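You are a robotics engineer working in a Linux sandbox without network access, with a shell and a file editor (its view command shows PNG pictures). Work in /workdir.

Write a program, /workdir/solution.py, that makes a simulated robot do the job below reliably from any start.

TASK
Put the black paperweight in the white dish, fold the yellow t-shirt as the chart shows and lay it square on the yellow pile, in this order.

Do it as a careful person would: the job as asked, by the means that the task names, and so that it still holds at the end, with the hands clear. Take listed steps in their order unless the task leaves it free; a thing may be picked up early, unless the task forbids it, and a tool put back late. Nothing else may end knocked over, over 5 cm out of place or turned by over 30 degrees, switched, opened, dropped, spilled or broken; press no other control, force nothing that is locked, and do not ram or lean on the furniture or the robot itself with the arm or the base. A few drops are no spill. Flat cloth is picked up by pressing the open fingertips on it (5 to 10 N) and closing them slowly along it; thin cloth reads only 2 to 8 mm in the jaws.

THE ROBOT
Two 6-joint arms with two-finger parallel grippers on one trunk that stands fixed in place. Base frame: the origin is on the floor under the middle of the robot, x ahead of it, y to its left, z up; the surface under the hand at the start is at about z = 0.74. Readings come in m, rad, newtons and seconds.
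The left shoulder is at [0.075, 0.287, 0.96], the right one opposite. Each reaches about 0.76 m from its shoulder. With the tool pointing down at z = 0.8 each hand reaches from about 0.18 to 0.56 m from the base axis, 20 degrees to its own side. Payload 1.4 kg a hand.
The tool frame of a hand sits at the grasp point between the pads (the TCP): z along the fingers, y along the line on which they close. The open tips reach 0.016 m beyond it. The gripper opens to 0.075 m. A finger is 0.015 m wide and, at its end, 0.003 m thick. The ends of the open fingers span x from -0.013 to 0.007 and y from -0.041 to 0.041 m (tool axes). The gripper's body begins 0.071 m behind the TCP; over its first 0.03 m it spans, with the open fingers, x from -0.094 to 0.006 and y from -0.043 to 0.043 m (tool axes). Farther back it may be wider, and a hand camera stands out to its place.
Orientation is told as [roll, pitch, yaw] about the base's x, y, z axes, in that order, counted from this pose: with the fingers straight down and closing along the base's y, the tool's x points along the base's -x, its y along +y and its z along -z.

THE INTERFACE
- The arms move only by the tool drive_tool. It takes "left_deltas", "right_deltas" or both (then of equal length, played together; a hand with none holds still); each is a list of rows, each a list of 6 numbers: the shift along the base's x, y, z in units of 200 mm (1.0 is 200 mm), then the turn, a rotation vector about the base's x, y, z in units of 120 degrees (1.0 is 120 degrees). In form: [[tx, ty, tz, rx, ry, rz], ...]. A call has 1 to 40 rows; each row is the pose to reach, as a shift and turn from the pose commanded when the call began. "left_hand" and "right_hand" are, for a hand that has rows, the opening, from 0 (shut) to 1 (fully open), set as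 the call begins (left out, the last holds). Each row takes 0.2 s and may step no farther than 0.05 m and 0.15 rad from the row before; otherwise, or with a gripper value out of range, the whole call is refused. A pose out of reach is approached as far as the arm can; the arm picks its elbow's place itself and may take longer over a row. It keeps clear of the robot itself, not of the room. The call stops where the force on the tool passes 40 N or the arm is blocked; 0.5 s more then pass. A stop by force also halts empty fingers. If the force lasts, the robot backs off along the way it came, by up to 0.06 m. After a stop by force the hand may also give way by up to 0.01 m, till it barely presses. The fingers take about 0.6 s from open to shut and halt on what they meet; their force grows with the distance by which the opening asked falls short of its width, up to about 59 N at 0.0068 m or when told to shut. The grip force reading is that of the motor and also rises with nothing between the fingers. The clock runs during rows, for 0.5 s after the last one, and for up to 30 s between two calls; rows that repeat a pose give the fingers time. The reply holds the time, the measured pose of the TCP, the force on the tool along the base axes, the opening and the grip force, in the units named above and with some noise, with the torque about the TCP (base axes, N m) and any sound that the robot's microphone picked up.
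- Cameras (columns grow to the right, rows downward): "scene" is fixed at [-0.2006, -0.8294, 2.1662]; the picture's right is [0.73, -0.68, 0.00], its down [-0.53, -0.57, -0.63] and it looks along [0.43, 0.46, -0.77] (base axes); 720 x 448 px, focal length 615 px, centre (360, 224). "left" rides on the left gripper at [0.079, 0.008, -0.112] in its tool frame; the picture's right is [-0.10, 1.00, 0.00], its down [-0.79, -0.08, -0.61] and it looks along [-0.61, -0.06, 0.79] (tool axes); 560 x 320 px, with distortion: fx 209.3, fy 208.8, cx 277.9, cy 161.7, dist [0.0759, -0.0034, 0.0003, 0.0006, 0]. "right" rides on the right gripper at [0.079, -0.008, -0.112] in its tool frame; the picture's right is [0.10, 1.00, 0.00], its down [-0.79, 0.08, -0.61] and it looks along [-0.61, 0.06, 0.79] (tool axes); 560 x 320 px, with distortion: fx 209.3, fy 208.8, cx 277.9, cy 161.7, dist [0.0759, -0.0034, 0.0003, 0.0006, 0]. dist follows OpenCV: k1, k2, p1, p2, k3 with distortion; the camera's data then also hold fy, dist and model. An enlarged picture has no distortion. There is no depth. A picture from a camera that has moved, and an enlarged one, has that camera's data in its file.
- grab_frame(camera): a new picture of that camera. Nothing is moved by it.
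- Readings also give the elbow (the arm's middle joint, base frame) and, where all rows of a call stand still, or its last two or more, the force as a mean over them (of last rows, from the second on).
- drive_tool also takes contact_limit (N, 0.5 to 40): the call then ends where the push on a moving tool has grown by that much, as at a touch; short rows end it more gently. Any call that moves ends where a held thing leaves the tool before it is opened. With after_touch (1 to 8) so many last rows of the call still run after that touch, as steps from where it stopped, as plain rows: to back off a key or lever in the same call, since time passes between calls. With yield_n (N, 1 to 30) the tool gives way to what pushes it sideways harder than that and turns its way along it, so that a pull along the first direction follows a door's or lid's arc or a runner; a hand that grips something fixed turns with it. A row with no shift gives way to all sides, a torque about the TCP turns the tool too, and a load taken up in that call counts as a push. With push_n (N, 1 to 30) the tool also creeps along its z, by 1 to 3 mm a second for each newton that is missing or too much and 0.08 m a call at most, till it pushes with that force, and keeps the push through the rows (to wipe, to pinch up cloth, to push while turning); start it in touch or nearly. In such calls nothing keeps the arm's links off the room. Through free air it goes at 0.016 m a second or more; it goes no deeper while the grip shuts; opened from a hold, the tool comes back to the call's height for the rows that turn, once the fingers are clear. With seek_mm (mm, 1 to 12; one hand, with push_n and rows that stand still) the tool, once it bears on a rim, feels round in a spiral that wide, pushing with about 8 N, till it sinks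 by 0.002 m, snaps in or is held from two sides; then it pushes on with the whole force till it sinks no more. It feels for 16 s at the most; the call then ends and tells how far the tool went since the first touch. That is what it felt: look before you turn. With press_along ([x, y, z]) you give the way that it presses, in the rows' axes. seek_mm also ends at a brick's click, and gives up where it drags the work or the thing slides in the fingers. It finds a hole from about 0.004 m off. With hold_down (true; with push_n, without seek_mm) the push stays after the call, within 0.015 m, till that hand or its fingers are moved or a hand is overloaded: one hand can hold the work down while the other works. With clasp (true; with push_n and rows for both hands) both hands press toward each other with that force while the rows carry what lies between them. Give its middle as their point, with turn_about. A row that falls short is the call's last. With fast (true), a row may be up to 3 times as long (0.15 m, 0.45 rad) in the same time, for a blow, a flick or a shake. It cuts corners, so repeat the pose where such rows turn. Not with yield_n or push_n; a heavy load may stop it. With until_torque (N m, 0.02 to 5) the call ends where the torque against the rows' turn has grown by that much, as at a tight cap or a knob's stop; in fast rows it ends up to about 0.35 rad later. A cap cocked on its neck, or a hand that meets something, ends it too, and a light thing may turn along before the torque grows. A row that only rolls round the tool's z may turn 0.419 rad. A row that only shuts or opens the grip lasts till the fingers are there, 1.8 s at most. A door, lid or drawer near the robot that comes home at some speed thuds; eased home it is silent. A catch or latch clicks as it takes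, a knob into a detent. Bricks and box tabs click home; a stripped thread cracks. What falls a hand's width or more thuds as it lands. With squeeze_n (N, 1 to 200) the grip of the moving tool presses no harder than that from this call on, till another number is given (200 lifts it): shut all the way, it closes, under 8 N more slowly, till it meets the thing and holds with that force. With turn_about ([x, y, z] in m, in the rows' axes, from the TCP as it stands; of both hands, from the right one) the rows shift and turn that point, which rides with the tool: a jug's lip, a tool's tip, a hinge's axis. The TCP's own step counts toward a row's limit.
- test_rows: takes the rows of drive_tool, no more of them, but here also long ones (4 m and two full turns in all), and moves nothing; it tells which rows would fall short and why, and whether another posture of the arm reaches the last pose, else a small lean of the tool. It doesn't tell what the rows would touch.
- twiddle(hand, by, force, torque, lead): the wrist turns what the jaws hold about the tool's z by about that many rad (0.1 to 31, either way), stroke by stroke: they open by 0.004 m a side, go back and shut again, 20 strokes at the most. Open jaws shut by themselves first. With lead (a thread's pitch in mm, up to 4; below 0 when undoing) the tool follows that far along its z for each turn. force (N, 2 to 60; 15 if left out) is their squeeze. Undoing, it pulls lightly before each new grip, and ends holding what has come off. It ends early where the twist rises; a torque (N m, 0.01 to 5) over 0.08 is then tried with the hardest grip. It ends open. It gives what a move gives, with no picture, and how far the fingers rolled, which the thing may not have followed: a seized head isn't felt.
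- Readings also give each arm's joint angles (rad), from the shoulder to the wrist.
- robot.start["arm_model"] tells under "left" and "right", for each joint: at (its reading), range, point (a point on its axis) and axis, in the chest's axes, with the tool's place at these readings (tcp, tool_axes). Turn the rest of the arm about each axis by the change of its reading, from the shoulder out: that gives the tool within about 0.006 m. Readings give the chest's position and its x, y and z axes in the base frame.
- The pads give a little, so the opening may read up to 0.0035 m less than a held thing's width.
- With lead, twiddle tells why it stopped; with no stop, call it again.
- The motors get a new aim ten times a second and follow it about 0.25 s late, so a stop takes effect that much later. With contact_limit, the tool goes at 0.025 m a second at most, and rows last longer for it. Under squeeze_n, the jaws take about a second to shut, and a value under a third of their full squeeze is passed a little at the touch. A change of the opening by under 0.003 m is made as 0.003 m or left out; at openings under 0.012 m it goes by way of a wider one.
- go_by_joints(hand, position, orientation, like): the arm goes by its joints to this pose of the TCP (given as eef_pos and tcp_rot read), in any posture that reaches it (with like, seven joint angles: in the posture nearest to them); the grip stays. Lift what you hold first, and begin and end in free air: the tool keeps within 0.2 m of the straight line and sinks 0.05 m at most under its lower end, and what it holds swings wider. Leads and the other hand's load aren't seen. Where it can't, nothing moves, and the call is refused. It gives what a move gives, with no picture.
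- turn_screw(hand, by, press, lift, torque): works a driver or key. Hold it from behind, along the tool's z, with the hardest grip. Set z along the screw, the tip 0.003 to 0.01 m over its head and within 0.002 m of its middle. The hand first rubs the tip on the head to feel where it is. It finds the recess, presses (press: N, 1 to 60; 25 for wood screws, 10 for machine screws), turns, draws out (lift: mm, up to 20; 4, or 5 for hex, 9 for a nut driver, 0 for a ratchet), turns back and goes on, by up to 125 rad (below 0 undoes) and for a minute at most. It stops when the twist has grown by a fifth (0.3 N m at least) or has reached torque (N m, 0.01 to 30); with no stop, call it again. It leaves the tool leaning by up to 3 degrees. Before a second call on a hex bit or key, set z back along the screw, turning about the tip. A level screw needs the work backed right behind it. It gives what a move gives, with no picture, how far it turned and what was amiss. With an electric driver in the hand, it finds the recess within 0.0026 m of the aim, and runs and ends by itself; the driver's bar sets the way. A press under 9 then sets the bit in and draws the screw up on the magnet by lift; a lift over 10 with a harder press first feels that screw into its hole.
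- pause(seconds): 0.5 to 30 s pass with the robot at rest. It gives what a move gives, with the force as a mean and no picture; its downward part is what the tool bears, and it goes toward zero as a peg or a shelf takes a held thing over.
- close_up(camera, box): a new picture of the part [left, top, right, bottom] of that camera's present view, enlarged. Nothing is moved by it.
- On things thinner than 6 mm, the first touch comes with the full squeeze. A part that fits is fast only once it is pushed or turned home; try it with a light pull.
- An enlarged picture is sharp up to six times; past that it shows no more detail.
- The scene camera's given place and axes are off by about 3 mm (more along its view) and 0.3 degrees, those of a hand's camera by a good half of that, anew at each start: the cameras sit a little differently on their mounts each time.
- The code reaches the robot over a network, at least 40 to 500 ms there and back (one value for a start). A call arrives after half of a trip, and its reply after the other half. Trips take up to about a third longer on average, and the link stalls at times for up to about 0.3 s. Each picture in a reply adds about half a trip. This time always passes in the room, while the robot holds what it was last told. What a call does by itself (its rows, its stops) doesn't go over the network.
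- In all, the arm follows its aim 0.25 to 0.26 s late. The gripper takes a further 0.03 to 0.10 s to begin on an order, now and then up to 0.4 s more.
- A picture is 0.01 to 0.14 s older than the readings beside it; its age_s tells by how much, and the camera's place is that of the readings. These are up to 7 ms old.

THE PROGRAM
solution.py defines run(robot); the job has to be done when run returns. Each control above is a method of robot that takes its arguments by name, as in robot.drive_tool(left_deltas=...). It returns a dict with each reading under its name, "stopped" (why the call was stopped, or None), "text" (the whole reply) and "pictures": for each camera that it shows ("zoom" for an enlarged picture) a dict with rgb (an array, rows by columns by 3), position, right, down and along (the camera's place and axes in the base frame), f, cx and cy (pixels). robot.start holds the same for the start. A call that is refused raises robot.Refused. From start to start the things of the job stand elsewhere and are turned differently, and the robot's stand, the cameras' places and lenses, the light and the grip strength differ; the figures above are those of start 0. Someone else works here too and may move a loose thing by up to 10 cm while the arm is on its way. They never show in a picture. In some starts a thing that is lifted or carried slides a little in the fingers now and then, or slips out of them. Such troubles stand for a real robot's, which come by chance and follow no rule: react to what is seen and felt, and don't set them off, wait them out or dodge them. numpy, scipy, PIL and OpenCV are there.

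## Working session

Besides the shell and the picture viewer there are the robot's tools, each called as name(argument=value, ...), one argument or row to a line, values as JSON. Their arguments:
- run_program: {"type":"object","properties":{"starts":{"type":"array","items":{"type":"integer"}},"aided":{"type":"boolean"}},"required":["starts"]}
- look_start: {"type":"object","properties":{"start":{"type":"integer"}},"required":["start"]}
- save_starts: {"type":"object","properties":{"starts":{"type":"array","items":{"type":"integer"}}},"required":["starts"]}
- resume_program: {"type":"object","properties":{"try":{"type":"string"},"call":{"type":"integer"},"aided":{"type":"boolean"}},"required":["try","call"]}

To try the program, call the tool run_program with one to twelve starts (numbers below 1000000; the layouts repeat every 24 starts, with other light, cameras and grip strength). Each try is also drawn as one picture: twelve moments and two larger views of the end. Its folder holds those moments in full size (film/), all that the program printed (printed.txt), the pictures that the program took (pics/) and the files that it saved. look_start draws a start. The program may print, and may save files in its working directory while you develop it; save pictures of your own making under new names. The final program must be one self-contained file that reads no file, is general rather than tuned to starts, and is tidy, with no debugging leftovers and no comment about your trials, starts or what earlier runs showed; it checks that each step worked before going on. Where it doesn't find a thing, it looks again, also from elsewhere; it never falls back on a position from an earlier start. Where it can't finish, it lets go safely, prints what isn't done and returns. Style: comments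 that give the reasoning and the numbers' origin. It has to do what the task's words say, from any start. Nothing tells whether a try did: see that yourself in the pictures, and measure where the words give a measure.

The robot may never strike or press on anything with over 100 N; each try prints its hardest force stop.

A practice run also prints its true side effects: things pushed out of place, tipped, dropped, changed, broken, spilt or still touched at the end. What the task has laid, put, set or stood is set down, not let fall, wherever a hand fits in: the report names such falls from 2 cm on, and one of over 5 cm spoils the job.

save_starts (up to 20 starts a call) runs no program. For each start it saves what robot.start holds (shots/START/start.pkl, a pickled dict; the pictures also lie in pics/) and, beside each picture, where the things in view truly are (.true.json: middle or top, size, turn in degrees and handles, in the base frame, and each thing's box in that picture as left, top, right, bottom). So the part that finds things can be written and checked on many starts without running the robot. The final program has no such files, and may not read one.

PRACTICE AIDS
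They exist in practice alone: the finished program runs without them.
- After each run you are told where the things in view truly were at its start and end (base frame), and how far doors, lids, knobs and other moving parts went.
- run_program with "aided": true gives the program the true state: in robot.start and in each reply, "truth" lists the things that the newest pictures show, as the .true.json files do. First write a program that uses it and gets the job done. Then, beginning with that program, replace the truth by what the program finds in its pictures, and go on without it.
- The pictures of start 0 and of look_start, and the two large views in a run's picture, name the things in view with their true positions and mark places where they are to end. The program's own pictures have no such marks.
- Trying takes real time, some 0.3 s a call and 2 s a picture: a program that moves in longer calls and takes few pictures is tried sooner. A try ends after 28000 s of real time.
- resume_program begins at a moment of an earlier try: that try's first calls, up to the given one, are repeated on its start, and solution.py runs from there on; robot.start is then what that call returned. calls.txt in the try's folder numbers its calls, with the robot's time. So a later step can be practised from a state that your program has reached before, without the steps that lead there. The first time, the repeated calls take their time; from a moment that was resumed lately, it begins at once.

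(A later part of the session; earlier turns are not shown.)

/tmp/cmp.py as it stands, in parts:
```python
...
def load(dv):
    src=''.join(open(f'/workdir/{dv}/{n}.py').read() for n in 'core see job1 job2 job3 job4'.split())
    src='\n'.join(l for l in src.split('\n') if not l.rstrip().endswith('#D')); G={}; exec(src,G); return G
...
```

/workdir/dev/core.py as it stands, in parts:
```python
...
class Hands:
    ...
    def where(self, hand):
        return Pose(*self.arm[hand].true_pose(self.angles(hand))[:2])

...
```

run_program(
  starts=[12,13,14,15,16,17,18,19,20,21,22,23],
)

```text
start 12: the program ran to its end; ended at 331 s after 139 calls; force stops 0; side effects: none; picture: runs/061_start12/film.png
truly, at the start (base frame, m): black paperweight middle [0.385, -0.256, 0.794], turned -91.0 degrees; tee dish top [0.634, -0.233, 0.744], turned -73.0 degrees; yellow t-shirt middle [0.489, 0.135, 0.742], its own corners (two of the hem, then the upper outer ends) [[0.255, -0.028, 0.742], [0.26, 0.304, 0.742], [0.608, 0.385, 0.743], [0.6, -0.119, 0.743]], the middle of its top edge [0.692, 0.132, 0.742], 100% lying open; folded yellow t-shirt middle [0.403, -0.26, 0.771], turned -90.0 degrees; folded yellow t-shirt middle [0.402, -0.257, 0.75], turned -92.0 degrees
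truly, at the end (base frame, m): black paperweight middle [0.633, -0.231, 0.756], turned -90.0 degrees; tee dish top [0.635, -0.234, 0.744], turned -73.0 degrees; yellow t-shirt middle [0.393, -0.257, 0.795], its own corners (two of the hem, then the upper outer ends) [[0.469, -0.198, 0.785], [0.473, -0.305, 0.792], [0.441, -0.198, 0.801], [0.439, -0.258, 0.793]], the middle of its top edge [0.512, -0.258, 0.783], 27% lying open; folded yellow t-shirt middle [0.403, -0.259, 0.771], turned -90.0 degrees; folded yellow t-shirt middle [0.402, -0.257, 0.75], turned -92.0 degrees; white dish middle [0.635, -0.234, 0.748], turned -73.0 degrees
The paperweight is in the dish, and the shirt lies folded on the pile.

start 13: the program ran to its end; ended at 297 s after 152 calls; force stops 0; side effects: none; picture: runs/061_start13/film.png
truly, at the start (base frame, m): black paperweight middle [0.396, -0.258, 0.794], turned -85.0 degrees; tee dish top [0.655, -0.275, 0.744], turned -100.0 degrees; yellow t-shirt middle [0.502, 0.149, 0.742], its own corners (two of the hem, then the upper outer ends) [[0.273, -0.021, 0.742], [0.268, 0.312, 0.742], [0.613, 0.403, 0.743], [0.621, -0.102, 0.743]], the middle of its top edge [0.705, 0.152, 0.742], 100% lying open; folded yellow t-shirt middle [0.414, -0.26, 0.771], turned -84.0 degrees; folded yellow t-shirt middle [0.415, -0.253, 0.75], turned -86.0 degrees; white dish middle [0.655, -0.275, 0.748], turned -100.0 degrees
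truly, at the end (base frame, m): black paperweight middle [0.649, -0.272, 0.756], turned -90.0 degrees; tee dish top [0.655, -0.275, 0.744], turned -100.0 degrees; yellow t-shirt middle [0.397, -0.262, 0.797], its own corners (two of the hem, then the upper outer ends) [[0.475, -0.21, 0.791], [0.482, -0.301, 0.783], [0.445, -0.237, 0.788], [0.442, -0.267, 0.801]], the middle of its top edge [0.509, -0.253, 0.783], 27% lying open; folded yellow t-shirt middle [0.414, -0.26, 0.771], turned -84.0 degrees; folded yellow t-shirt middle [0.415, -0.253, 0.75], turned -86.0 degrees; white dish middle [0.655, -0.275, 0.748], turned -100.0 degrees; tote lid middle [0.545, -0.725, 0.886], turned 180.0 degrees
The paperweight is in the dish, and the shirt lies folded on the pile.

start 14: the program ran to its end; ended at 315 s after 157 calls; force stops 0; side effects: none; picture: runs/061_start14/film.png
truly, at the start (base frame, m): black paperweight middle [0.297, -0.35, 0.794], turned -83.0 degrees; tee dish top [0.536, -0.282, 0.744], turned -56.0 degrees; yellow t-shirt middle [0.411, 0.107, 0.742], its own corners (two of the hem, then the upper outer ends) [[0.177, -0.056, 0.742], [0.183, 0.277, 0.742], [0.53, 0.357, 0.743], [0.521, -0.148, 0.743]], the middle of its top edge [0.614, 0.103, 0.742], 100% lying open; folded yellow t-shirt middle [0.315, -0.351, 0.771], turned -81.0 degrees; folded yellow t-shirt middle [0.314, -0.342, 0.75], turned -84.0 degrees; white dish middle [0.536, -0.282, 0.748], turned -56.0 degrees
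truly, at the end (base frame, m): black paperweight middle [0.534, -0.285, 0.756], turned -69.0 degrees; tee dish top [0.536, -0.282, 0.744], turned -56.0 degrees; yellow t-shirt middle [0.317, -0.352, 0.797], its own corners (two of the hem, then the upper outer ends) [[0.377, -0.29, 0.786], [0.381, -0.388, 0.79], [0.363, -0.304, 0.802], [0.397, -0.358, 0.797]], the middle of its top edge [0.434, -0.343, 0.777], 28% lying open; folded yellow t-shirt middle [0.315, -0.351, 0.771], turned -81.0 degrees; folded yellow t-shirt middle [0.314, -0.342, 0.75], turned -84.0 degrees; cup divider middle [0.299, 0.53, 0.778], turned -90.0 degrees; cup divider middle [0.259, 0.53, 0.778], turned -90.0 degrees; cup divider middle [0.339, 0.53, 0.778], turned -90.0 degrees; divider block middle [0.3, 0.53, 0.75], turned -90.0 degrees; blank panel middle [0.46, 0.59, 0.818], turned -90.0 degrees; white dish middle [0.536, -0.282, 0.748], turned -56.0 degrees; split cup middle [0.3, 0.645, 0.764], turned -98.0 degrees; panel rest middle [0.46, 0.59, 0.757], turned -90.0 degrees
The paperweight is in the dish, and the shirt lies folded on the pile.

start 15: the program ran to its end; ended at 277 s after 139 calls; force stops 0; side effects: none; picture: runs/061_start15/film.png
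truly, at the start (base frame, m): black paperweight middle [0.395, -0.28, 0.794], turned -94.0 degrees; tee dish top [0.62, -0.242, 0.744], turned -101.0 degrees; yellow t-shirt middle [0.526, 0.14, 0.742], its own corners (two of the hem, then the upper outer ends) [[0.295, -0.027, 0.742], [0.295, 0.306, 0.742], [0.641, 0.392, 0.743], [0.641, -0.113, 0.743]], the middle of its top edge [0.729, 0.14, 0.742], 100% lying open; tote lid middle [0.545, -0.725, 0.886], turned 180.0 degrees; folded yellow t-shirt middle [0.413, -0.284, 0.771], turned -93.0 degrees; folded yellow t-shirt middle [0.411, -0.283, 0.75], turned -95.0 degrees; storage tote middle [0.545, -0.725, 0.737], turned 180.0 degrees
truly, at the end (base frame, m): black paperweight middle [0.614, -0.244, 0.756], turned -92.0 degrees; tee dish top [0.62, -0.242, 0.744], turned -101.0 degrees; yellow t-shirt middle [0.406, -0.28, 0.795], its own corners (two of the hem, then the upper outer ends) [[0.497, -0.211, 0.787], [0.491, -0.332, 0.793], [0.455, -0.232, 0.799], [0.433, -0.273, 0.79]], the middle of its top edge [0.518, -0.295, 0.783], 27% lying open; folded yellow t-shirt middle [0.413, -0.284, 0.771], turned -92.0 degrees; folded yellow t-shirt middle [0.411, -0.283, 0.75], turned -95.0 degrees; white dish middle [0.62, -0.242, 0.748], turned -101.0 degrees; blank panel middle [0.56, 0.64, 0.818], turned -90.0 degrees; tote lid middle [0.545, -0.725, 0.886], turned 180.0 degrees
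The paperweight is in the dish, and the shirt lies folded on the pile.

start 16: the program ran to its end; ended at 367 s after 171 calls; force stops 0; side effects: none; picture: runs/061_start16/film.png
truly, at the start (base frame, m): black paperweight middle [0.29, -0.317, 0.794], turned -86.0 degrees; tee dish top [0.525, -0.327, 0.744], turned -87.0 degrees; yellow t-shirt middle [0.404, 0.103, 0.742], its own corners (two of the hem, then the upper outer ends) [[0.172, -0.063, 0.742], [0.173, 0.27, 0.742], [0.52, 0.355, 0.743], [0.518, -0.15, 0.743]], the middle of its top edge [0.607, 0.102, 0.742], 100% lying open; folded yellow t-shirt middle [0.308, -0.319, 0.771], turned -85.0 degrees; folded yellow t-shirt middle [0.308, -0.313, 0.75], turned -87.0 degrees; white dish middle [0.525, -0.327, 0.748], turned -87.0 degrees; folding chart middle [0.705, -0.289, 0.873], turned -89.0 degrees
truly, at the end (base frame, m): black paperweight middle [0.527, -0.333, 0.756], turned -85.0 degrees; tee dish top [0.525, -0.327, 0.744], turned -87.0 degrees; yellow t-shirt middle [0.306, -0.317, 0.796], its own corners (two of the hem, then the upper outer ends) [[0.388, -0.254, 0.788], [0.392, -0.37, 0.789], [0.354, -0.265, 0.797], [0.357, -0.325, 0.797]], the middle of its top edge [0.416, -0.3, 0.783], 27% lying open; folded yellow t-shirt middle [0.308, -0.319, 0.771], turned -85.0 degrees; folded yellow t-shirt middle [0.308, -0.313, 0.75], turned -87.0 degrees; white dish middle [0.525, -0.327, 0.748], turned -87.0 degrees; folding chart middle [0.705, -0.289, 0.873], turned -89.0 degrees; tote lid middle [0.445, -0.775, 0.886], turned 180.0 degrees
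The paperweight is in the dish, and the shirt lies folded on the pile.

start 17: the program ran to its end; ended at 345 s after 145 calls; force stops 0; side effects: none; picture: runs/061_start17/film.png
truly, at the start (base frame, m): black paperweight middle [0.299, -0.284, 0.794], turned -90.0 degrees; tee dish top [0.549, -0.294, 0.744], turned -69.0 degrees; yellow t-shirt middle [0.41, 0.143, 0.742], its own corners (two of the hem, then the upper outer ends) [[0.176, -0.02, 0.742], [0.181, 0.313, 0.742], [0.529, 0.393, 0.743], [0.521, -0.111, 0.743]], the middle of its top edge [0.613, 0.14, 0.742], 100% lying open; folded yellow t-shirt middle [0.317, -0.287, 0.771], turned -89.0 degrees; folded yellow t-shirt middle [0.315, -0.284, 0.75], turned -91.0 degrees; white dish middle [0.549, -0.294, 0.748], turned -69.0 degrees; folding chart middle [0.73, -0.22, 0.873], turned -92.0 degrees
truly, at the end (base frame, m): black paperweight middle [0.544, -0.295, 0.756], turned -92.0 degrees; tee dish top [0.549, -0.294, 0.744], turned -69.0 degrees; yellow t-shirt middle [0.304, -0.286, 0.796], its own corners (two of the hem, then the upper outer ends) [[0.368, -0.235, 0.787], [0.369, -0.346, 0.8], [0.349, -0.234, 0.809], [0.364, -0.321, 0.808]], the middle of its top edge [0.421, -0.287, 0.783], 28% lying open; folded yellow t-shirt middle [0.317, -0.287, 0.771], turned -89.0 degrees; folded yellow t-shirt middle [0.315, -0.284, 0.75], turned -91.0 degrees; cup divider middle [0.299, 0.58, 0.778], turned -90.0 degrees; cup divider middle [0.259, 0.58, 0.778], turned -90.0 degrees; cup divider middle [0.339, 0.58, 0.778], turned -90.0 degrees; divider block middle [0.3, 0.58, 0.75], turned -90.0 degrees; white dish middle [0.549, -0.294, 0.748], turned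 -69.0 degrees; split cup middle [0.3, 0.695, 0.764], turned -98.0 degrees; tote lid middle [0.445, -0.725, 0.886], turned 180.0 degrees
The paperweight is in the dish, and the shirt lies folded on the pile.

start 18: the program ran to its end; ended at 352 s after 157 calls; force stops 0; side effects: none; picture: runs/061_start18/film.png
truly, at the start (base frame, m): black paperweight middle [0.344, -0.287, 0.794], turned -97.0 degrees; tee dish top [0.561, -0.298, 0.744], turned -88.0 degrees; yellow t-shirt middle [0.46, 0.148, 0.742], its own corners (two of the hem, then the upper outer ends) [[0.229, -0.019, 0.742], [0.228, 0.314, 0.742], [0.575, 0.4, 0.743], [0.575, -0.104, 0.743]], the middle of its top edge [0.663, 0.148, 0.742], 100% lying open; folded yellow t-shirt middle [0.362, -0.292, 0.771], turned -96.0 degrees; folded yellow t-shirt middle [0.36, -0.294, 0.75], turned -99.0 degrees; white dish middle [0.561, -0.298, 0.748], turned -88.0 degrees; folding chart middle [0.772, -0.194, 0.873], turned -90.0 degrees
truly, at the end (base frame, m): black paperweight middle [0.559, -0.298, 0.756], turned -100.0 degrees; tee dish top [0.561, -0.298, 0.744], turned -88.0 degrees; yellow t-shirt middle [0.351, -0.287, 0.795], its own corners (two of the hem, then the upper outer ends) [[0.441, -0.243, 0.786], [0.44, -0.316, 0.788], [0.408, -0.236, 0.802], [0.392, -0.35, 0.807]], the middle of its top edge [0.458, -0.294, 0.783], 25% lying open; folded yellow t-shirt middle [0.362, -0.292, 0.771], turned -96.0 degrees; folded yellow t-shirt middle [0.36, -0.294, 0.75], turned -99.0 degrees; cup divider middle [0.389, 0.58, 0.778], turned -90.0 degrees; divider block middle [0.35, 0.58, 0.75], turned -90.0 degrees; white dish middle [0.561, -0.298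, 0.748], turned -88.0 degrees; blank panel middle [0.51, 0.64, 0.818], turned -90.0 degrees; panel rest middle [0.51, 0.64, 0.757], turned -90.0 degrees; tote lid middle [0.495, -0.725, 0.886], turned 180.0 degrees
The paperweight is in the dish, and the shirt lies folded on the pile.

start 19: the program ran to its end; ended at 273 s after 143 calls; force stops 0; side effects: none; picture: runs/061_start19/film.png
truly, at the start (base frame, m): black paperweight middle [0.284, -0.255, 0.794], turned -91.0 degrees; tee dish top [0.501, -0.233, 0.744], turned -91.0 degrees; yellow t-shirt middle [0.401, 0.144, 0.742], its own corners (two of the hem, then the upper outer ends) [[0.168, -0.021, 0.742], [0.171, 0.312, 0.742], [0.518, 0.395, 0.743], [0.514, -0.109, 0.743]], the middle of its top edge [0.604, 0.142, 0.742], 100% lying open; folded yellow t-shirt middle [0.302, -0.258, 0.771], turned -90.0 degrees; folded yellow t-shirt middle [0.3, -0.256, 0.75], turned -92.0 degrees; white dish middle [0.501, -0.233, 0.748], turned -91.0 degrees; folding chart middle [0.713, -0.242, 0.873], turned -90.0 degrees
truly, at the end (base frame, m): black paperweight middle [0.497, -0.234, 0.756], turned -93.0 degrees; tee dish top [0.501, -0.233, 0.744], turned -91.0 degrees; yellow t-shirt middle [0.283, -0.262, 0.796], its own corners (two of the hem, then the upper outer ends) [[0.354, -0.221, 0.797], [0.349, -0.33, 0.787], [0.321, -0.198, 0.794], [0.321, -0.309, 0.803]], the middle of its top edge [0.397, -0.271, 0.783], 26% lying open; folded yellow t-shirt middle [0.302, -0.258, 0.771], turned -90.0 degrees; folded yellow t-shirt middle [0.3, -0.256, 0.75], turned -92.0 degrees; white dish middle [0.501, -0.233, 0.748], turned -91.0 degrees; blank panel middle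 [0.46, 0.64, 0.818], turned -90.0 degrees; tote lid middle [0.445, -0.725, 0.886], turned 180.0 degrees; folding chart middle [0.713, -0.242, 0.873], turned -90.0 degrees
Stopped: an arm was stopped on its way. Not done: shirt square on the pile.

start 20: the program ran to its end; ended at 436 s after 169 calls; force stops 0; side effects: none; picture: runs/061_start20/film.png
truly, at the start (base frame, m): black paperweight middle [0.302, -0.385, 0.794], turned -89.0 degrees; tee dish top [0.531, -0.391, 0.744], turned -108.0 degrees; yellow t-shirt middle [0.405, 0.04, 0.742], its own corners (two of the hem, then the upper outer ends) [[0.178, -0.132, 0.742], [0.17, 0.201, 0.742], [0.514, 0.295, 0.743], [0.526, -0.21, 0.743]], the middle of its top edge [0.608, 0.045, 0.742], 100% lying open; folded yellow t-shirt middle [0.32, -0.388, 0.771], turned -88.0 degrees; folded yellow t-shirt middle [0.319, -0.384, 0.75], turned -91.0 degrees; white dish middle [0.531, -0.391, 0.748], turned -108.0 degrees
truly, at the end (base frame, m): black paperweight middle [0.526, -0.395, 0.756], turned -82.0 degrees; tee dish top [0.531, -0.391, 0.744], turned -108.0 degrees; yellow t-shirt middle [0.33, -0.387, 0.795], its own corners (two of the hem, then the upper outer ends) [[0.429, -0.342, 0.792], [0.394, -0.443, 0.783], [0.389, -0.34, 0.799], [0.392, -0.42, 0.799]], the middle of its top edge [0.441, -0.377, 0.776], 27% lying open; folded yellow t-shirt middle [0.32, -0.388, 0.771], turned -88.0 degrees; folded yellow t-shirt middle [0.319, -0.384, 0.75], turned -91.0 degrees; cup divider middle [0.299, 0.48, 0.778], turned -90.0 degrees; cup divider middle [0.259, 0.48, 0.778], turned -90.0 degrees; cup divider middle [0.339, 0.48, 0.778], turned -90.0 degrees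; divider block middle [0.3, 0.48, 0.75], turned -90.0 degrees; blank panel middle [0.46, 0.54, 0.818], turned -90.0 degrees; split cup middle [0.3, 0.595, 0.764], turned -98.0 degrees; white dish middle [0.531, -0.391, 0.748], turned -108.0 degrees; panel rest middle [0.46, 0.54, 0.757], turned -90.0 degrees
The paperweight is in the dish, and the shirt lies folded on the pile.

start 21: the program ran to its end; ended at 282 s after 139 calls; force stops 0; side effects: none; picture: runs/061_start21/film.png
truly, at the start (base frame, m): black paperweight middle [0.391, -0.25, 0.794], turned -91.0 degrees; tee dish top [0.618, -0.271, 0.744], turned -66.0 degrees; yellow t-shirt middle [0.508, 0.133, 0.742], its own corners (two of the hem, then the upper outer ends) [[0.274, -0.03, 0.742], [0.28, 0.303, 0.742], [0.627, 0.383, 0.743], [0.618, -0.122, 0.743]], the middle of its top edge [0.711, 0.129, 0.742], 100% lying open; folded yellow t-shirt middle [0.409, -0.254, 0.771], turned -90.0 degrees; folded yellow t-shirt middle [0.407, -0.251, 0.75], turned -92.0 degrees; white dish middle [0.618, -0.271, 0.748], turned -66.0 degrees
truly, at the end (base frame, m): black paperweight middle [0.613, -0.271, 0.756], turned -96.0 degrees; tee dish top [0.618, -0.271, 0.744], turned -66.0 degrees; yellow t-shirt middle [0.394, -0.254, 0.795], its own corners (two of the hem, then the upper outer ends) [[0.483, -0.179, 0.788], [0.462, -0.306, 0.786], [0.43, -0.193, 0.8], [0.444, -0.298, 0.81]], the middle of its top edge [0.509, -0.256, 0.783], 27% lying open; folded yellow t-shirt middle [0.409, -0.254, 0.771], turned -90.0 degrees; folded yellow t-shirt middle [0.407, -0.251, 0.75], turned -92.0 degrees; cup divider middle [0.399, 0.58, 0.778], turned -90.0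 degrees; cup divider middle [0.439, 0.58, 0.778], turned -90.0 degrees; divider block middle [0.4, 0.58, 0.75], turned -90.0 degrees; white dish middle [0.618, -0.271, 0.748], turned -66.0 degrees; split cup middle [0.4, 0.695, 0.764], turned -98.0 degrees; blank panel middle [0.56, 0.64, 0.818], turned -90.0 degrees; panel rest middle [0.56, 0.64, 0.757], turned -90.0 degrees; tote lid middle [0.545, -0.725, 0.886], turned 180.0 degrees
The paperweight is in the dish, and the shirt lies folded on the pile.

start 22: the program ran to its end; ended at 305 s after 144 calls; force stops 0; side effects: none; picture: runs/061_start22/film.png
truly, at the start (base frame, m): black paperweight middle [0.296, -0.266, 0.794], turned -85.0 degrees; tee dish top [0.529, -0.22, 0.744], turned -110.0 degrees; yellow t-shirt middle [0.426, 0.14, 0.742], its own corners (two of the hem, then the upper outer ends) [[0.195, -0.027, 0.742], [0.195, 0.306, 0.742], [0.541, 0.392, 0.743], [0.541, -0.113, 0.743]], the middle of its top edge [0.629, 0.14, 0.742], 100% lying open; folded yellow t-shirt middle [0.314, -0.267, 0.771], turned -84.0 degrees; folded yellow t-shirt middle [0.314, -0.261, 0.75], turned -87.0 degrees; white dish middle [0.529, -0.22, 0.748], turned -110.0 degrees; folding chart middle [0.726, -0.207, 0.873], turned -86.0 degrees
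truly, at the end (base frame, m): black paperweight middle [0.528, -0.218, 0.756], turned -83.0 degrees; yellow t-shirt middle [0.284, -0.269, 0.794], its own corners (two of the hem, then the upper outer ends) [[0.357, -0.221, 0.791], [0.355, -0.338, 0.802], [0.306, -0.205, 0.797], [0.343, -0.285, 0.791]], the middle of its top edge [0.402, -0.256, 0.783], 28% lying open; folded yellow t-shirt middle [0.314, -0.267, 0.771], turned -84.0 degrees; folded yellow t-shirt middle [0.314, -0.261, 0.75], turned -87.0 degrees; white dish middle [0.529, -0.22, 0.748], turned -110.0 degrees; blank panel middle [0.46, 0.64, 0.818], turned -90.0 degrees; panel rest middle [0.46, 0.64, 0.757], turned -90.0 degrees; tote lid middle [0.445, -0.725, 0.886], turned 180.0 degrees
The paperweight is in the dish, and the shirt lies folded on the pile.

start 23: the program ran to its end; ended at 301 s after 141 calls; force stops 0; side effects: none; picture: runs/061_start23/film.png
truly, at the start (base frame, m): black paperweight middle [0.347, -0.34, 0.794], turned -87.0 degrees; tee dish top [0.567, -0.329, 0.744], turned -92.0 degrees; yellow t-shirt middle [0.442, 0.105, 0.742], its own corners (two of the hem, then the upper outer ends) [[0.214, -0.066, 0.742], [0.207, 0.267, 0.742], [0.552, 0.36, 0.743], [0.562, -0.145, 0.743]], the middle of its top edge [0.645, 0.109, 0.742], 100% lying open; folded yellow t-shirt middle [0.365, -0.342, 0.771], turned -86.0 degrees; folded yellow t-shirt middle [0.365, -0.337, 0.75], turned -88.0 degrees; white dish middle [0.567, -0.329, 0.748], turned -92.0 degrees
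truly, at the end (base frame, m): black paperweight middle [0.563, -0.332, 0.756], turned -83.0 degrees; tee dish top [0.567, -0.329, 0.744], turned -92.0 degrees; yellow t-shirt middle [0.357, -0.345, 0.798], its own corners (two of the hem, then the upper outer ends) [[0.428, -0.29, 0.799], [0.42, -0.388, 0.787], [0.408, -0.286, 0.798], [0.404, -0.355, 0.792]], the middle of its top edge [0.47, -0.349, 0.783], 25% lying open; folded yellow t-shirt middle [0.365, -0.342, 0.771], turned -86.0 degrees; folded yellow t-shirt middle [0.365, -0.337, 0.75], turned -88.0 degrees; divider block middle [0.35, 0.53, 0.75], turned -90.0 degrees; white dish middle [0.567, -0.329, 0.748], turned -92.0 degrees; panel rest middle [0.51, 0.59, 0.757], turned -90.0 degrees
The paperweight is in the dish, and the shirt lies folded on the pile.
```

```bash
cd /workdir; ls runs/061_start19 runs/061_start19/film; ls runs/061_start19/pics | tail -12; tail -14 runs/061_start19/calls.txt | cut -c1-400
```

```text
runs/061_start19:
calls.txt
film
film.png
pics
printed.txt
solution.py

runs/061_start19/film:
00_0s.png
01_24s.png
02_42s.png
03_58s.png
04_80s.png
05_101s.png
06_119s.png
07_143s.png
08_169s.png
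09_205s.png
10_243s.png
11_273s.png
128_right.json
128_right.png
130_left.json
130_left.png
131_right.json
131_right.png
138_left.json
138_left.png
145_left.json
145_left.png
154_right.json
154_right.png
130 243.4 s drive_tool
131 244.8 s drive_tool
132 246.2 s drive_tool
133 249.9 s drive_tool
134 252.8 s drive_tool
135 257.8 s drive_tool
136 259.1 s drive_tool
137 260.3 s drive_tool
138 264.1 s drive_tool
139 265.9 s drive_tool
140 266.7 s go_by_joints
141 267.6 s go_by_joints
142 271.4 s drive_tool
143 272.6 s drive_tool
```

View /workdir/runs/061_start19/film.png

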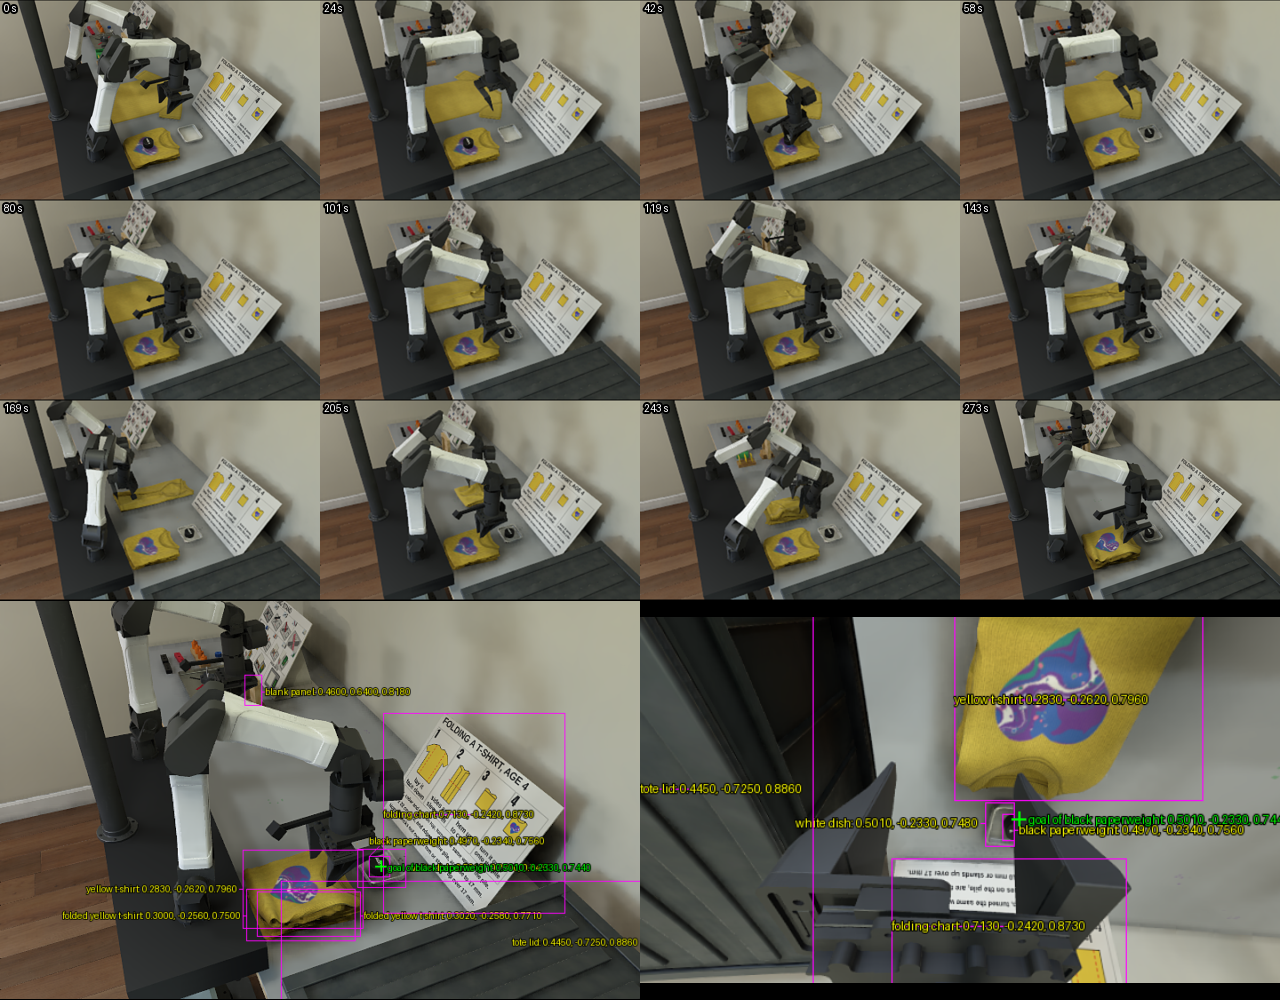

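```bash
cd /workdir; cat runs/061_start12/pics/$(ls runs/061_start12/pics | grep json | tail -1); echo; for s in 12 13 14 15 16 17 18 19 20 21 22 23; do echo $s $(ls runs/061_start$s/pics | grep png | tail -7); done; python3 -c "
import cv2;print(cv2.imread('/workdir/runs/061_start12/film/11_331s.png').shape)"; ls runs/061_start12/film
```

```text
{"position": [0.3523, -0.3144, 1.1633], "right": [-0.9894, -0.1061, -0.099], "down": [-0.1365, 0.9127, 0.3853], "along": [0.0494, 0.3947, -0.9174], "f": 209.3, "cx": 277.9, "cy": 161.7, "fy": 208.8, "dist": [0.0759, -0.0034, 0.0003, 0.0006, 0], "model": "radial", "age_s": 0.037}
12 129_right.png 136_left.png 142_left.png 146_right.png 162_right.png 165_right.png 167_right.png
13 137_left.png 141_right.png 153_left.png 170_right.png 172_right.png 177_right.png 179_right.png
14 163_right.png 167_right.png 170_right.png 174_right.png 179_right.png 183_right.png 186_right.png
15 130_left.png 136_left.png 140_right.png 157_right.png 159_right.png 164_right.png 166_right.png
16 159_left.png 171_left.png 187_right.png 190_right.png 194_right.png 199_right.png 201_right.png
17 139_left.png 145_left.png 149_right.png 165_right.png 168_right.png 172_right.png 175_right.png
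18 145_left.png 149_right.png 161_left.png 177_right.png 180_right.png 184_right.png 186_right.png
19 127_left.png 128_right.png 130_left.png 131_right.png 138_left.png 145_left.png 154_right.png
20 161_left.png 174_left.png 190_right.png 192_right.png 197_right.png 201_right.png 204_right.png
21 129_left.png 135_left.png 139_right.png 156_right.png 158_right.png 163_right.png 165_right.png
22 136_left.png 143_left.png 147_right.png 163_right.png 166_right.png 170_right.png 173_right.png
23 133_left.png 137_right.png 154_right.png 156_right.png 161_right.png 166_right.png 168_right.png
(400, 640, 3)
00_0s.png
01_21s.png
02_42s.png
03_62s.png
04_83s.png
05_105s.png
06_126s.png
07_157s.png
08_188s.png
09_227s.png
10_277s.png
11_331s.png
```

```bash
cd /workdir; cat > dev/fin.py <<'E'
"""Last two right-hand pictures of each try, as plan views round the yellow blob."""
import sys,glob,json,cv2,numpy as np
run=sys.argv[1]; st=sys.argv[2:] or sorted((d.split('start')[1] for d in glob.glob(f'/workdir/runs/{run}_start*')),key=int)
def plan(f,z=0.8,half=0.15,n=270):
    c=json.load(open(f[:-3]+'json')); im=cv2.imread(f); A=np.c_[c['right'],c['down'],c['along']]; p=np.array(c['position'])
    def grab(mid,half,n):
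        s=np.linspace(half,-half,n); P=np.dstack(np.meshgrid(mid[0]+s,mid[1]+s,[z],indexing='ij')); q=(P-p)@A; x=q[...,:2]/np.maximum(q[...,2:],1e-3); r=(x**2).sum(-1,keepdims=True)
        x=x*np.where(r<4,1+c['dist'][0]*r+c['dist'][1]*r*r,2)*[c['f'],c['fy']]+[c['cx'],c['cy']]
        return cv2.remap(im,np.float32(x-0.5),None,cv2.INTER_CUBIC),P
    g,P=grab((0.35,-0.3),0.3,200); b,gr,r=cv2.split(g.astype(np.float32)); m=np.uint8((np.minimum(r,1.15*gr)-b)/(r+gr+b+30)>0.2)
    k,l,s,_=cv2.connectedComponentsWithStats(m); i=1+s[1:,4].argmax(); Q=P[l==i]; mid=(Q.min(0)+Q.max(0))/2
    g=grab(mid,half,n)[0]; return np.uint8(np.clip(g*(225/np.percentile(g,98)),0,255))
T=[]
for s in st:
    fs=sorted(glob.glob(f'/workdir/runs/{run}_start{s}/pics/*_right.png'))[-2:]; t=np.hstack([plan(f) for f in fs]); cv2.putText(t,s,(4,18),0,0.7,(0,0,255),2); T.append(t)
while len(T)%3: T.append(0*T[0])
cv2.imwrite('/tmp/sheet.png',np.vstack([np.hstack(T[i:i+3]) for i in range(0,len(T),3)]))
E
python3 dev/fin.py 061
```

```text
Traceback (most recent call last):
  File "/workdir/dev/fin.py", line 15, in <module>
    fs=sorted(glob.glob(f'/workdir/runs/{run}_start{s}/pics/*_right.png'))[-2:]; t=np.hstack([plan(f) for f in fs]); cv2.putText(t,s,(4,18),0,0.7,(0,0,255),2); T.append(t)
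                                                                                              ~~~~^^^
  File "/workdir/dev/fin.py", line 11, in plan
    k,l,s,_=cv2.connectedComponentsWithStats(m); i=1+s[1:,4].argmax(); Q=P[l==i]; mid=(Q.min(0)+Q.max(0))/2
                                                     ~~~~~~~~~~~~~~^^
ValueError: attempt to get argmax of an empty sequence
```

View /tmp/sheet.png

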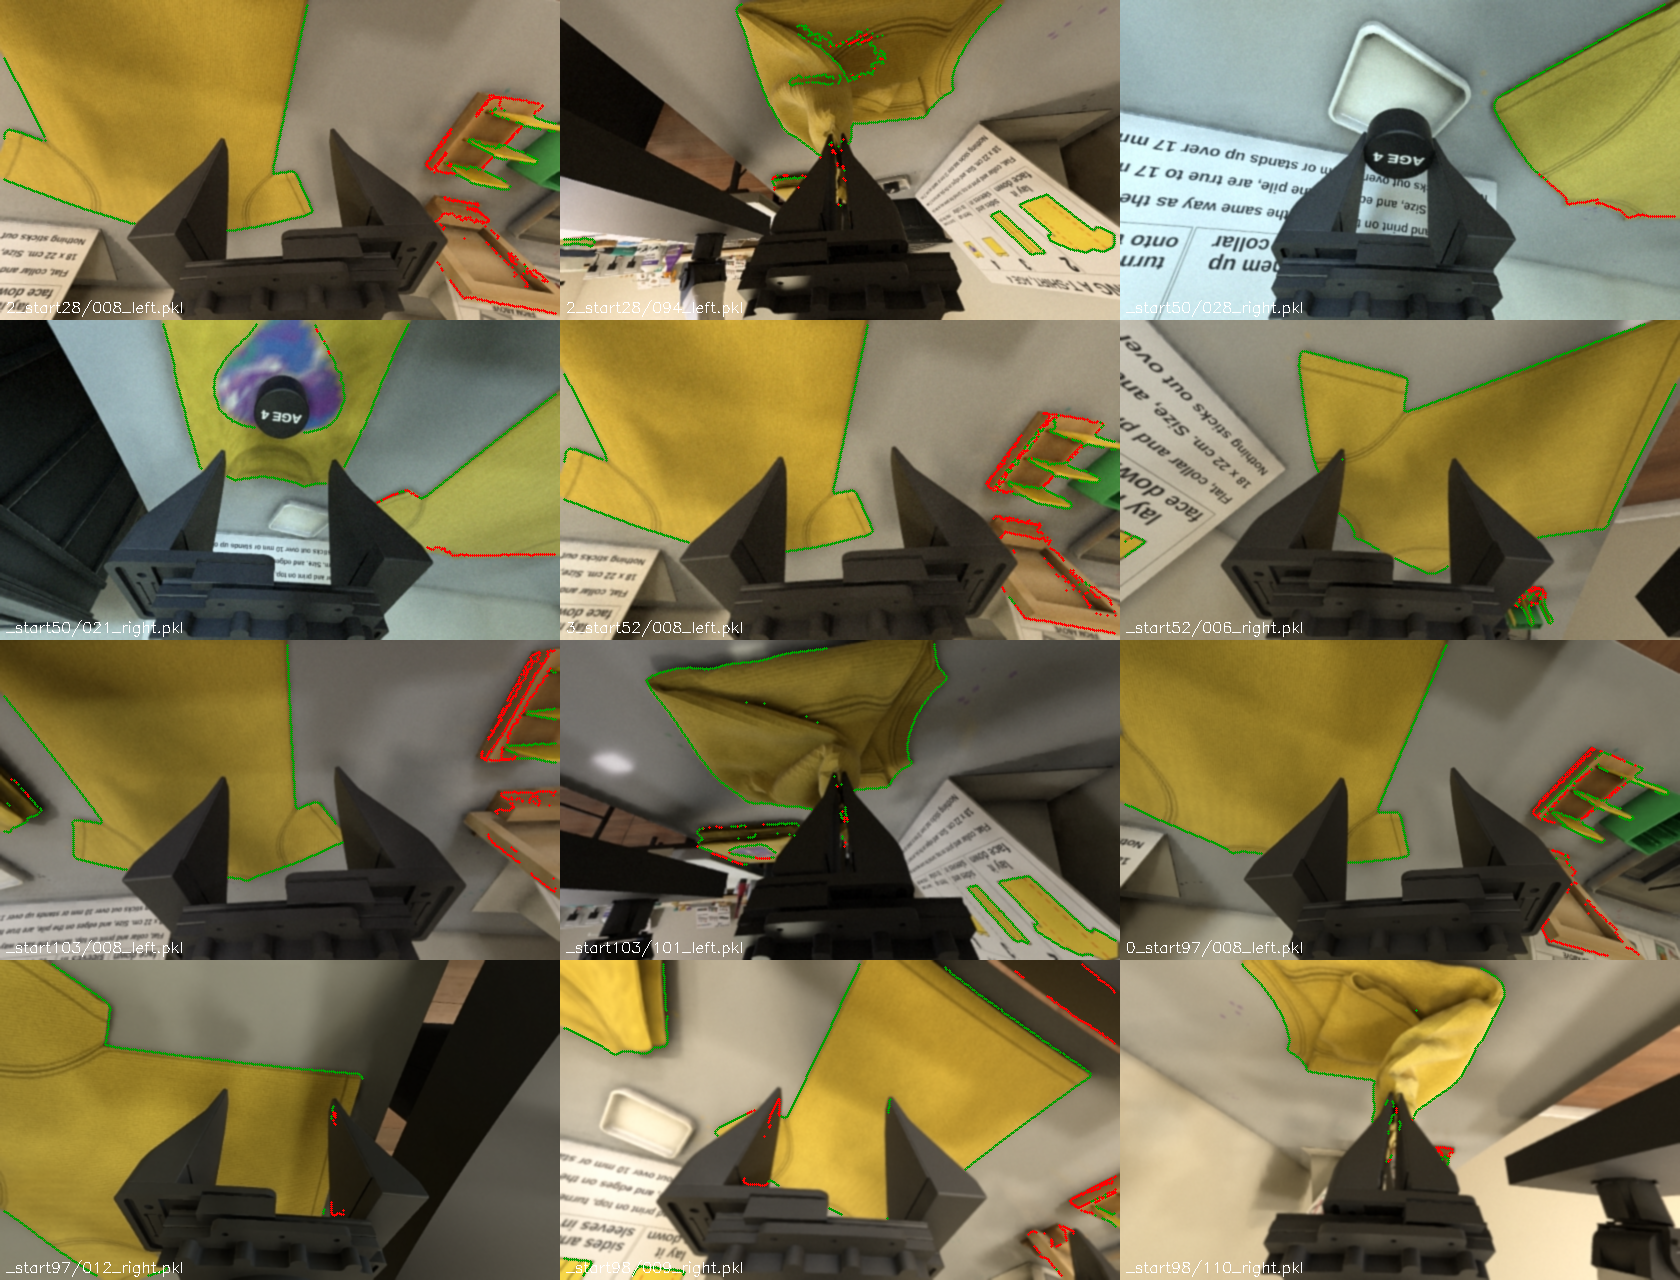

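```bash
cd /workdir; sed -i 's/    k,l,s,_=cv2/    if not m.any(): return np.zeros((n,n,3),np.uint8)\n    k,l,s,_=cv2/' dev/fin.py; python3 dev/fin.py 061 && cp /tmp/sheet.png /tmp/fin061.png
```

```text
(no output)
```

View /tmp/fin061.png

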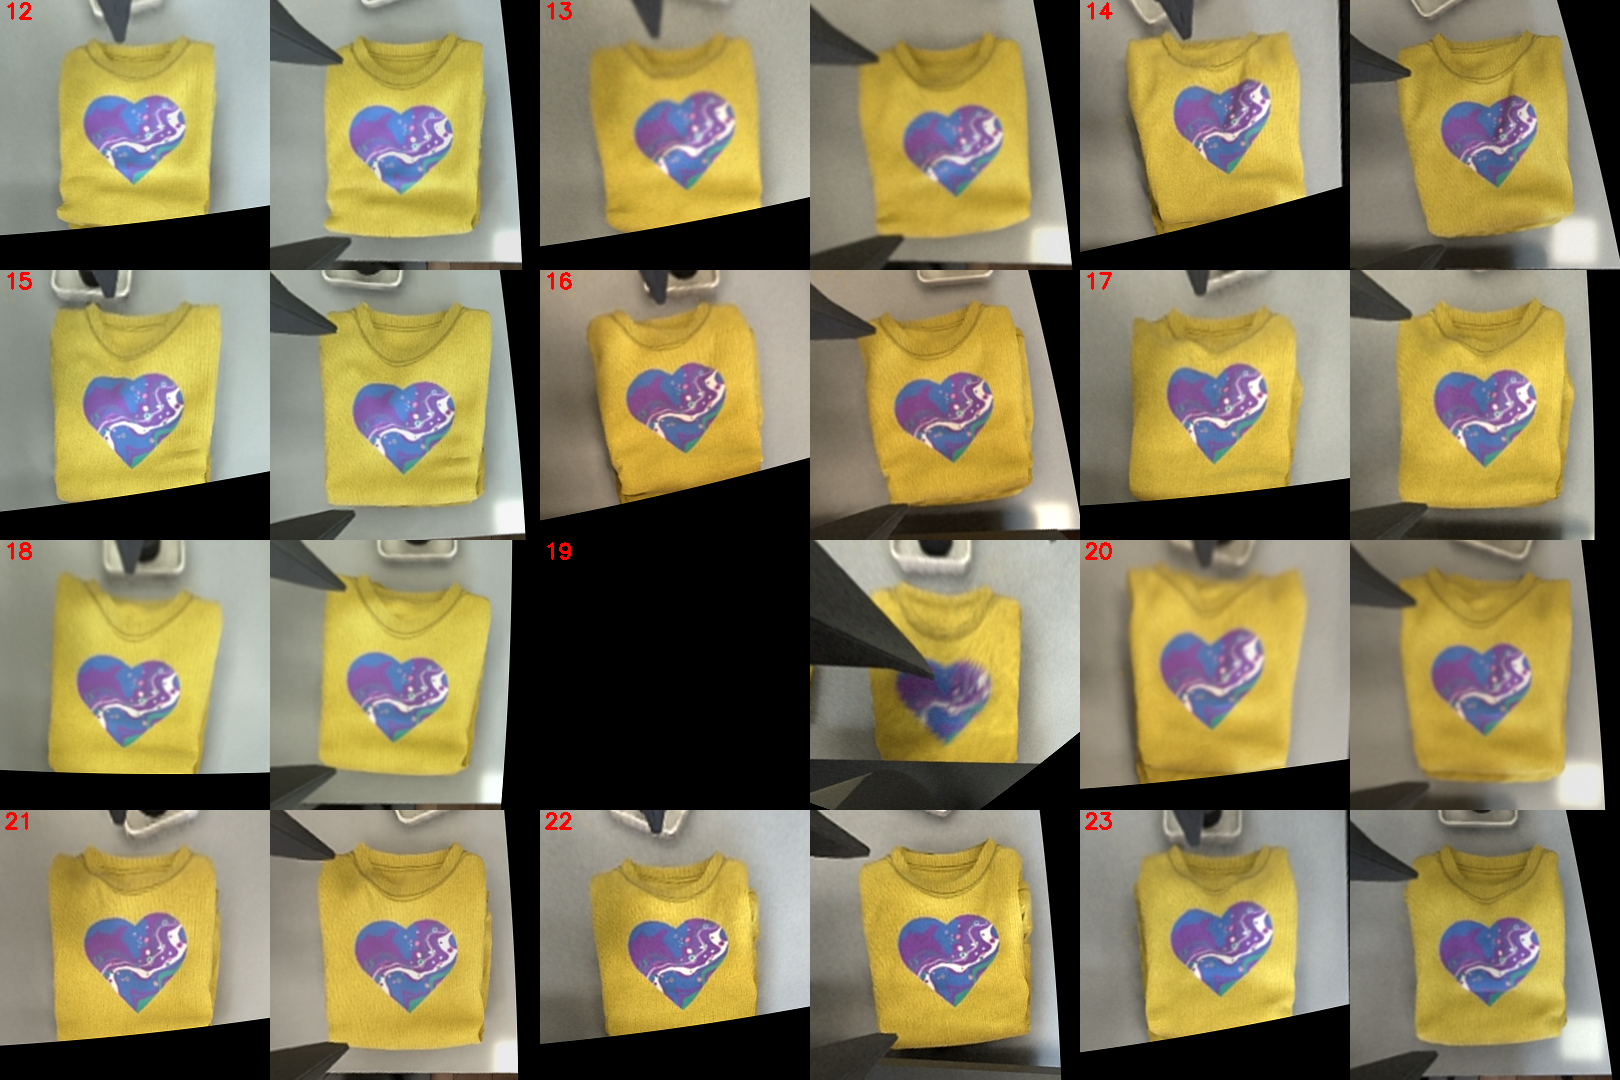

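```bash
cd /workdir; cat > dev/probe.py <<'E'
import numpy as np
def run(robot):
    s=robot.start
    if s.get('stopped'):
        print(s['stopped'])
        for k in s:
            if k.startswith('right_'): print(k,np.round(s[k],3))
    r=robot.grab_frame(camera='scene'); tr={}
    for o in list(s.get('truth',[]))+list(r['truth']):
        if o['name']=='folded yellow t-shirt' and o['centre'][2]<0.76: continue
        tr[o['name']]=o
    t=tr['yellow t-shirt']; p=tr['folded yellow t-shirt']; a=np.radians(p['yaw']+90); R=np.array([[np.cos(a),-np.sin(a)],[np.sin(a),np.cos(a)]])
    L=lambda x:((np.array(x)[...,:2]-p['centre'][:2])@R*1e3).round().astype(int)
    c=L(t['corners']); c=c[np.argsort(np.arctan2(c[:,1],c[:,0]))]
    print('corners',c.tolist(),'neck',L(t['neck']),'top',round((t['top_z']-0.782)*1e3))
    print({k:v for k,v in t.items() if k not in('corners','own_corners','neck','box')}); print({k:v for k,v in p.items() if k!='box'})
E
cp dev/probe.py solution.py
```

```text
(no output)
```

resume_program(
  try="061_start19",
  call=139,
  aided=true,
)

```text
start 19: the program ran to its end; ended at 266 s after 1 calls; force stops 0; side effects: none; picture: runs/062_start19/film.png
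truly, at the start (base frame, m): black paperweight middle [0.284, -0.255, 0.794], turned -91.0 degrees; tee dish top [0.501, -0.233, 0.744], turned -91.0 degrees; yellow t-shirt middle [0.401, 0.144, 0.742], its own corners (two of the hem, then the upper outer ends) [[0.168, -0.021, 0.742], [0.171, 0.312, 0.742], [0.518, 0.395, 0.743], [0.514, -0.109, 0.743]], the middle of its top edge [0.604, 0.142, 0.742], 100% lying open; folded yellow t-shirt middle [0.302, -0.258, 0.771], turned -90.0 degrees; folded yellow t-shirt middle [0.3, -0.256, 0.75], turned -92.0 degrees; white dish middle [0.501, -0.233, 0.748], turned -91.0 degrees; folding chart middle [0.713, -0.242, 0.873], turned -90.0 degrees
truly, at the end (base frame, m): black paperweight middle [0.497, -0.234, 0.756], turned -93.0 degrees; tee dish top [0.501, -0.233, 0.744], turned -91.0 degrees; yellow t-shirt middle [0.283, -0.262, 0.796], its own corners (two of the hem, then the upper outer ends) [[0.354, -0.221, 0.797], [0.349, -0.33, 0.787], [0.321, -0.198, 0.794], [0.321, -0.309, 0.803]], the middle of its top edge [0.397, -0.271, 0.783], 26% lying open; folded yellow t-shirt middle [0.302, -0.258, 0.771], turned -90.0 degrees; folded yellow t-shirt middle [0.3, -0.256, 0.75], turned -92.0 degrees; cup divider middle [0.299, 0.58, 0.778], turned -90.0 degrees; cup divider middle [0.259, 0.58, 0.778], turned -90.0 degrees; cup divider middle [0.339, 0.58, 0.778], turned -90.0 degrees; divider block middle [0.3, 0.58, 0.75], turned -90.0 degrees; white dish middle [0.501, -0.233, 0.748], turned -91.0 degrees; blank panel middle [0.46, 0.64, 0.818], turned -90.0 degrees; panel rest middle [0.46, 0.64, 0.757], turned -90.0 degrees; split cup middle [0.3, 0.695, 0.764], turned -98.0 degrees
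stopped in row 5 (right hand): the arm was blocked (arm near the robot's body); the commanded pose is now the measured one
right_eef_pos [ 0.192 -0.327  0.886]
right_tcp_rot [ 0.211 -0.309  1.162]
right_wrist_force [-1.1  1.5 -0.7]
right_wrist_torque [-0.05  0.01  0.  ]
right_opening 0.075
right_grip_force 0.1
right_joint angles [-0.288 -0.295  0.     2.45   1.168  1.246 -1.513]
right_elbow [ 0.006 -0.284  1.213]
corners [[-107, -84], [89, -94], [93, 79], [-111, 82]] neck [ 95 -13] top 35
{'name': 'yellow t-shirt', 'centre': [0.283, -0.262, 0.796], 'top_z': 0.817, 'lies_open': 0.26}
{'name': 'folded yellow t-shirt', 'centre': [0.302, -0.258, 0.771], 'size': [0.189, 0.229, 0.021], 'yaw': -90.0, 'tilt': 0, 'foot_top_z': [0.761, 0.782]}
```

resume_program(
  try="061_start22",
  call=144,
  aided=true,
)

```text
start 22: the program ran to its end; ended at 306 s after 1 calls; force stops 0; side effects: none; picture: runs/063_start22/film.png
truly, at the start (base frame, m): black paperweight middle [0.296, -0.266, 0.794], turned -85.0 degrees; tee dish top [0.529, -0.22, 0.744], turned -110.0 degrees; yellow t-shirt middle [0.426, 0.14, 0.742], its own corners (two of the hem, then the upper outer ends) [[0.195, -0.027, 0.742], [0.195, 0.306, 0.742], [0.541, 0.392, 0.743], [0.541, -0.113, 0.743]], the middle of its top edge [0.629, 0.14, 0.742], 100% lying open; folded yellow t-shirt middle [0.314, -0.267, 0.771], turned -84.0 degrees; folded yellow t-shirt middle [0.314, -0.261, 0.75], turned -87.0 degrees; white dish middle [0.529, -0.22, 0.748], turned -110.0 degrees; folding chart middle [0.726, -0.207, 0.873], turned -86.0 degrees
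truly, at the end (base frame, m): black paperweight middle [0.528, -0.218, 0.756], turned -83.0 degrees; tee dish top [0.529, -0.22, 0.744], turned -110.0 degrees; yellow t-shirt middle [0.284, -0.269, 0.794], its own corners (two of the hem, then the upper outer ends) [[0.357, -0.221, 0.791], [0.355, -0.338, 0.802], [0.306, -0.205, 0.797], [0.343, -0.285, 0.791]], the middle of its top edge [0.402, -0.256, 0.783], 28% lying open; folded yellow t-shirt middle [0.314, -0.267, 0.771], turned -84.0 degrees; folded yellow t-shirt middle [0.314, -0.261, 0.75], turned -87.0 degrees; white dish middle [0.529, -0.22, 0.748], turned -110.0 degrees; blank panel middle [0.46, 0.64, 0.818], turned -90.0 degrees; panel rest middle [0.46, 0.64, 0.757], turned -90.0 degrees; tote lid middle [0.445, -0.725, 0.886], turned 180.0 degrees
corners [[-124, -86], [87, -81], [75, 100], [-133, 76]] neck [89  2] top 41
{'name': 'yellow t-shirt', 'centre': [0.284, -0.269, 0.794], 'top_z': 0.823, 'lies_open': 0.28}
{'name': 'folded yellow t-shirt', 'centre': [0.314, -0.267, 0.771], 'size': [0.189, 0.229, 0.021], 'yaw': -84.0, 'tilt': 0, 'foot_top_z': [0.761, 0.782]}
```

resume_program(
  try="061_start20",
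  call=169,
  aided=true,
)

```text
start 20: the program ran to its end; ended at 436 s after 1 calls; force stops 0; side effects: none; picture: runs/064_start20/film.png
truly, at the start (base frame, m): black paperweight middle [0.302, -0.385, 0.794], turned -89.0 degrees; tee dish top [0.531, -0.391, 0.744], turned -108.0 degrees; yellow t-shirt middle [0.405, 0.04, 0.742], its own corners (two of the hem, then the upper outer ends) [[0.178, -0.132, 0.742], [0.17, 0.201, 0.742], [0.514, 0.295, 0.743], [0.526, -0.21, 0.743]], the middle of its top edge [0.608, 0.045, 0.742], 100% lying open; folded yellow t-shirt middle [0.32, -0.388, 0.771], turned -88.0 degrees; folded yellow t-shirt middle [0.319, -0.384, 0.75], turned -91.0 degrees; white dish middle [0.531, -0.391, 0.748], turned -108.0 degrees
truly, at the end (base frame, m): black paperweight middle [0.526, -0.395, 0.756], turned -82.0 degrees; tee dish top [0.531, -0.391, 0.744], turned -108.0 degrees; yellow t-shirt middle [0.33, -0.387, 0.795], its own corners (two of the hem, then the upper outer ends) [[0.429, -0.342, 0.792], [0.394, -0.443, 0.783], [0.389, -0.34, 0.799], [0.392, -0.42, 0.799]], the middle of its top edge [0.441, -0.377, 0.776], 27% lying open; folded yellow t-shirt middle [0.32, -0.388, 0.771], turned -88.0 degrees; folded yellow t-shirt middle [0.319, -0.384, 0.75], turned -91.0 degrees; cup divider middle [0.299, 0.48, 0.778], turned -90.0 degrees; cup divider middle [0.259, 0.48, 0.778], turned -90.0 degrees; cup divider middle [0.339, 0.48, 0.778], turned -90.0 degrees; divider block middle [0.3, 0.48, 0.75], turned -90.0 degrees; blank panel middle [0.46, 0.54, 0.818], turned -90.0 degrees; split cup middle [0.3, 0.595, 0.764], turned -98.0 degrees; white dish middle [0.531,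 -0.391, 0.748], turned -108.0 degrees; panel rest middle [0.46, 0.54, 0.757], turned -90.0 degrees
corners [[-94, -72], [114, -90], [117, 93], [-86, 80]] neck [121   7] top 38
{'name': 'yellow t-shirt', 'centre': [0.33, -0.387, 0.795], 'top_z': 0.82, 'lies_open': 0.27}
{'name': 'folded yellow t-shirt', 'centre': [0.32, -0.388, 0.771], 'size': [0.189, 0.229, 0.021], 'yaw': -88.0, 'tilt': 0, 'foot_top_z': [0.761, 0.782]}
```

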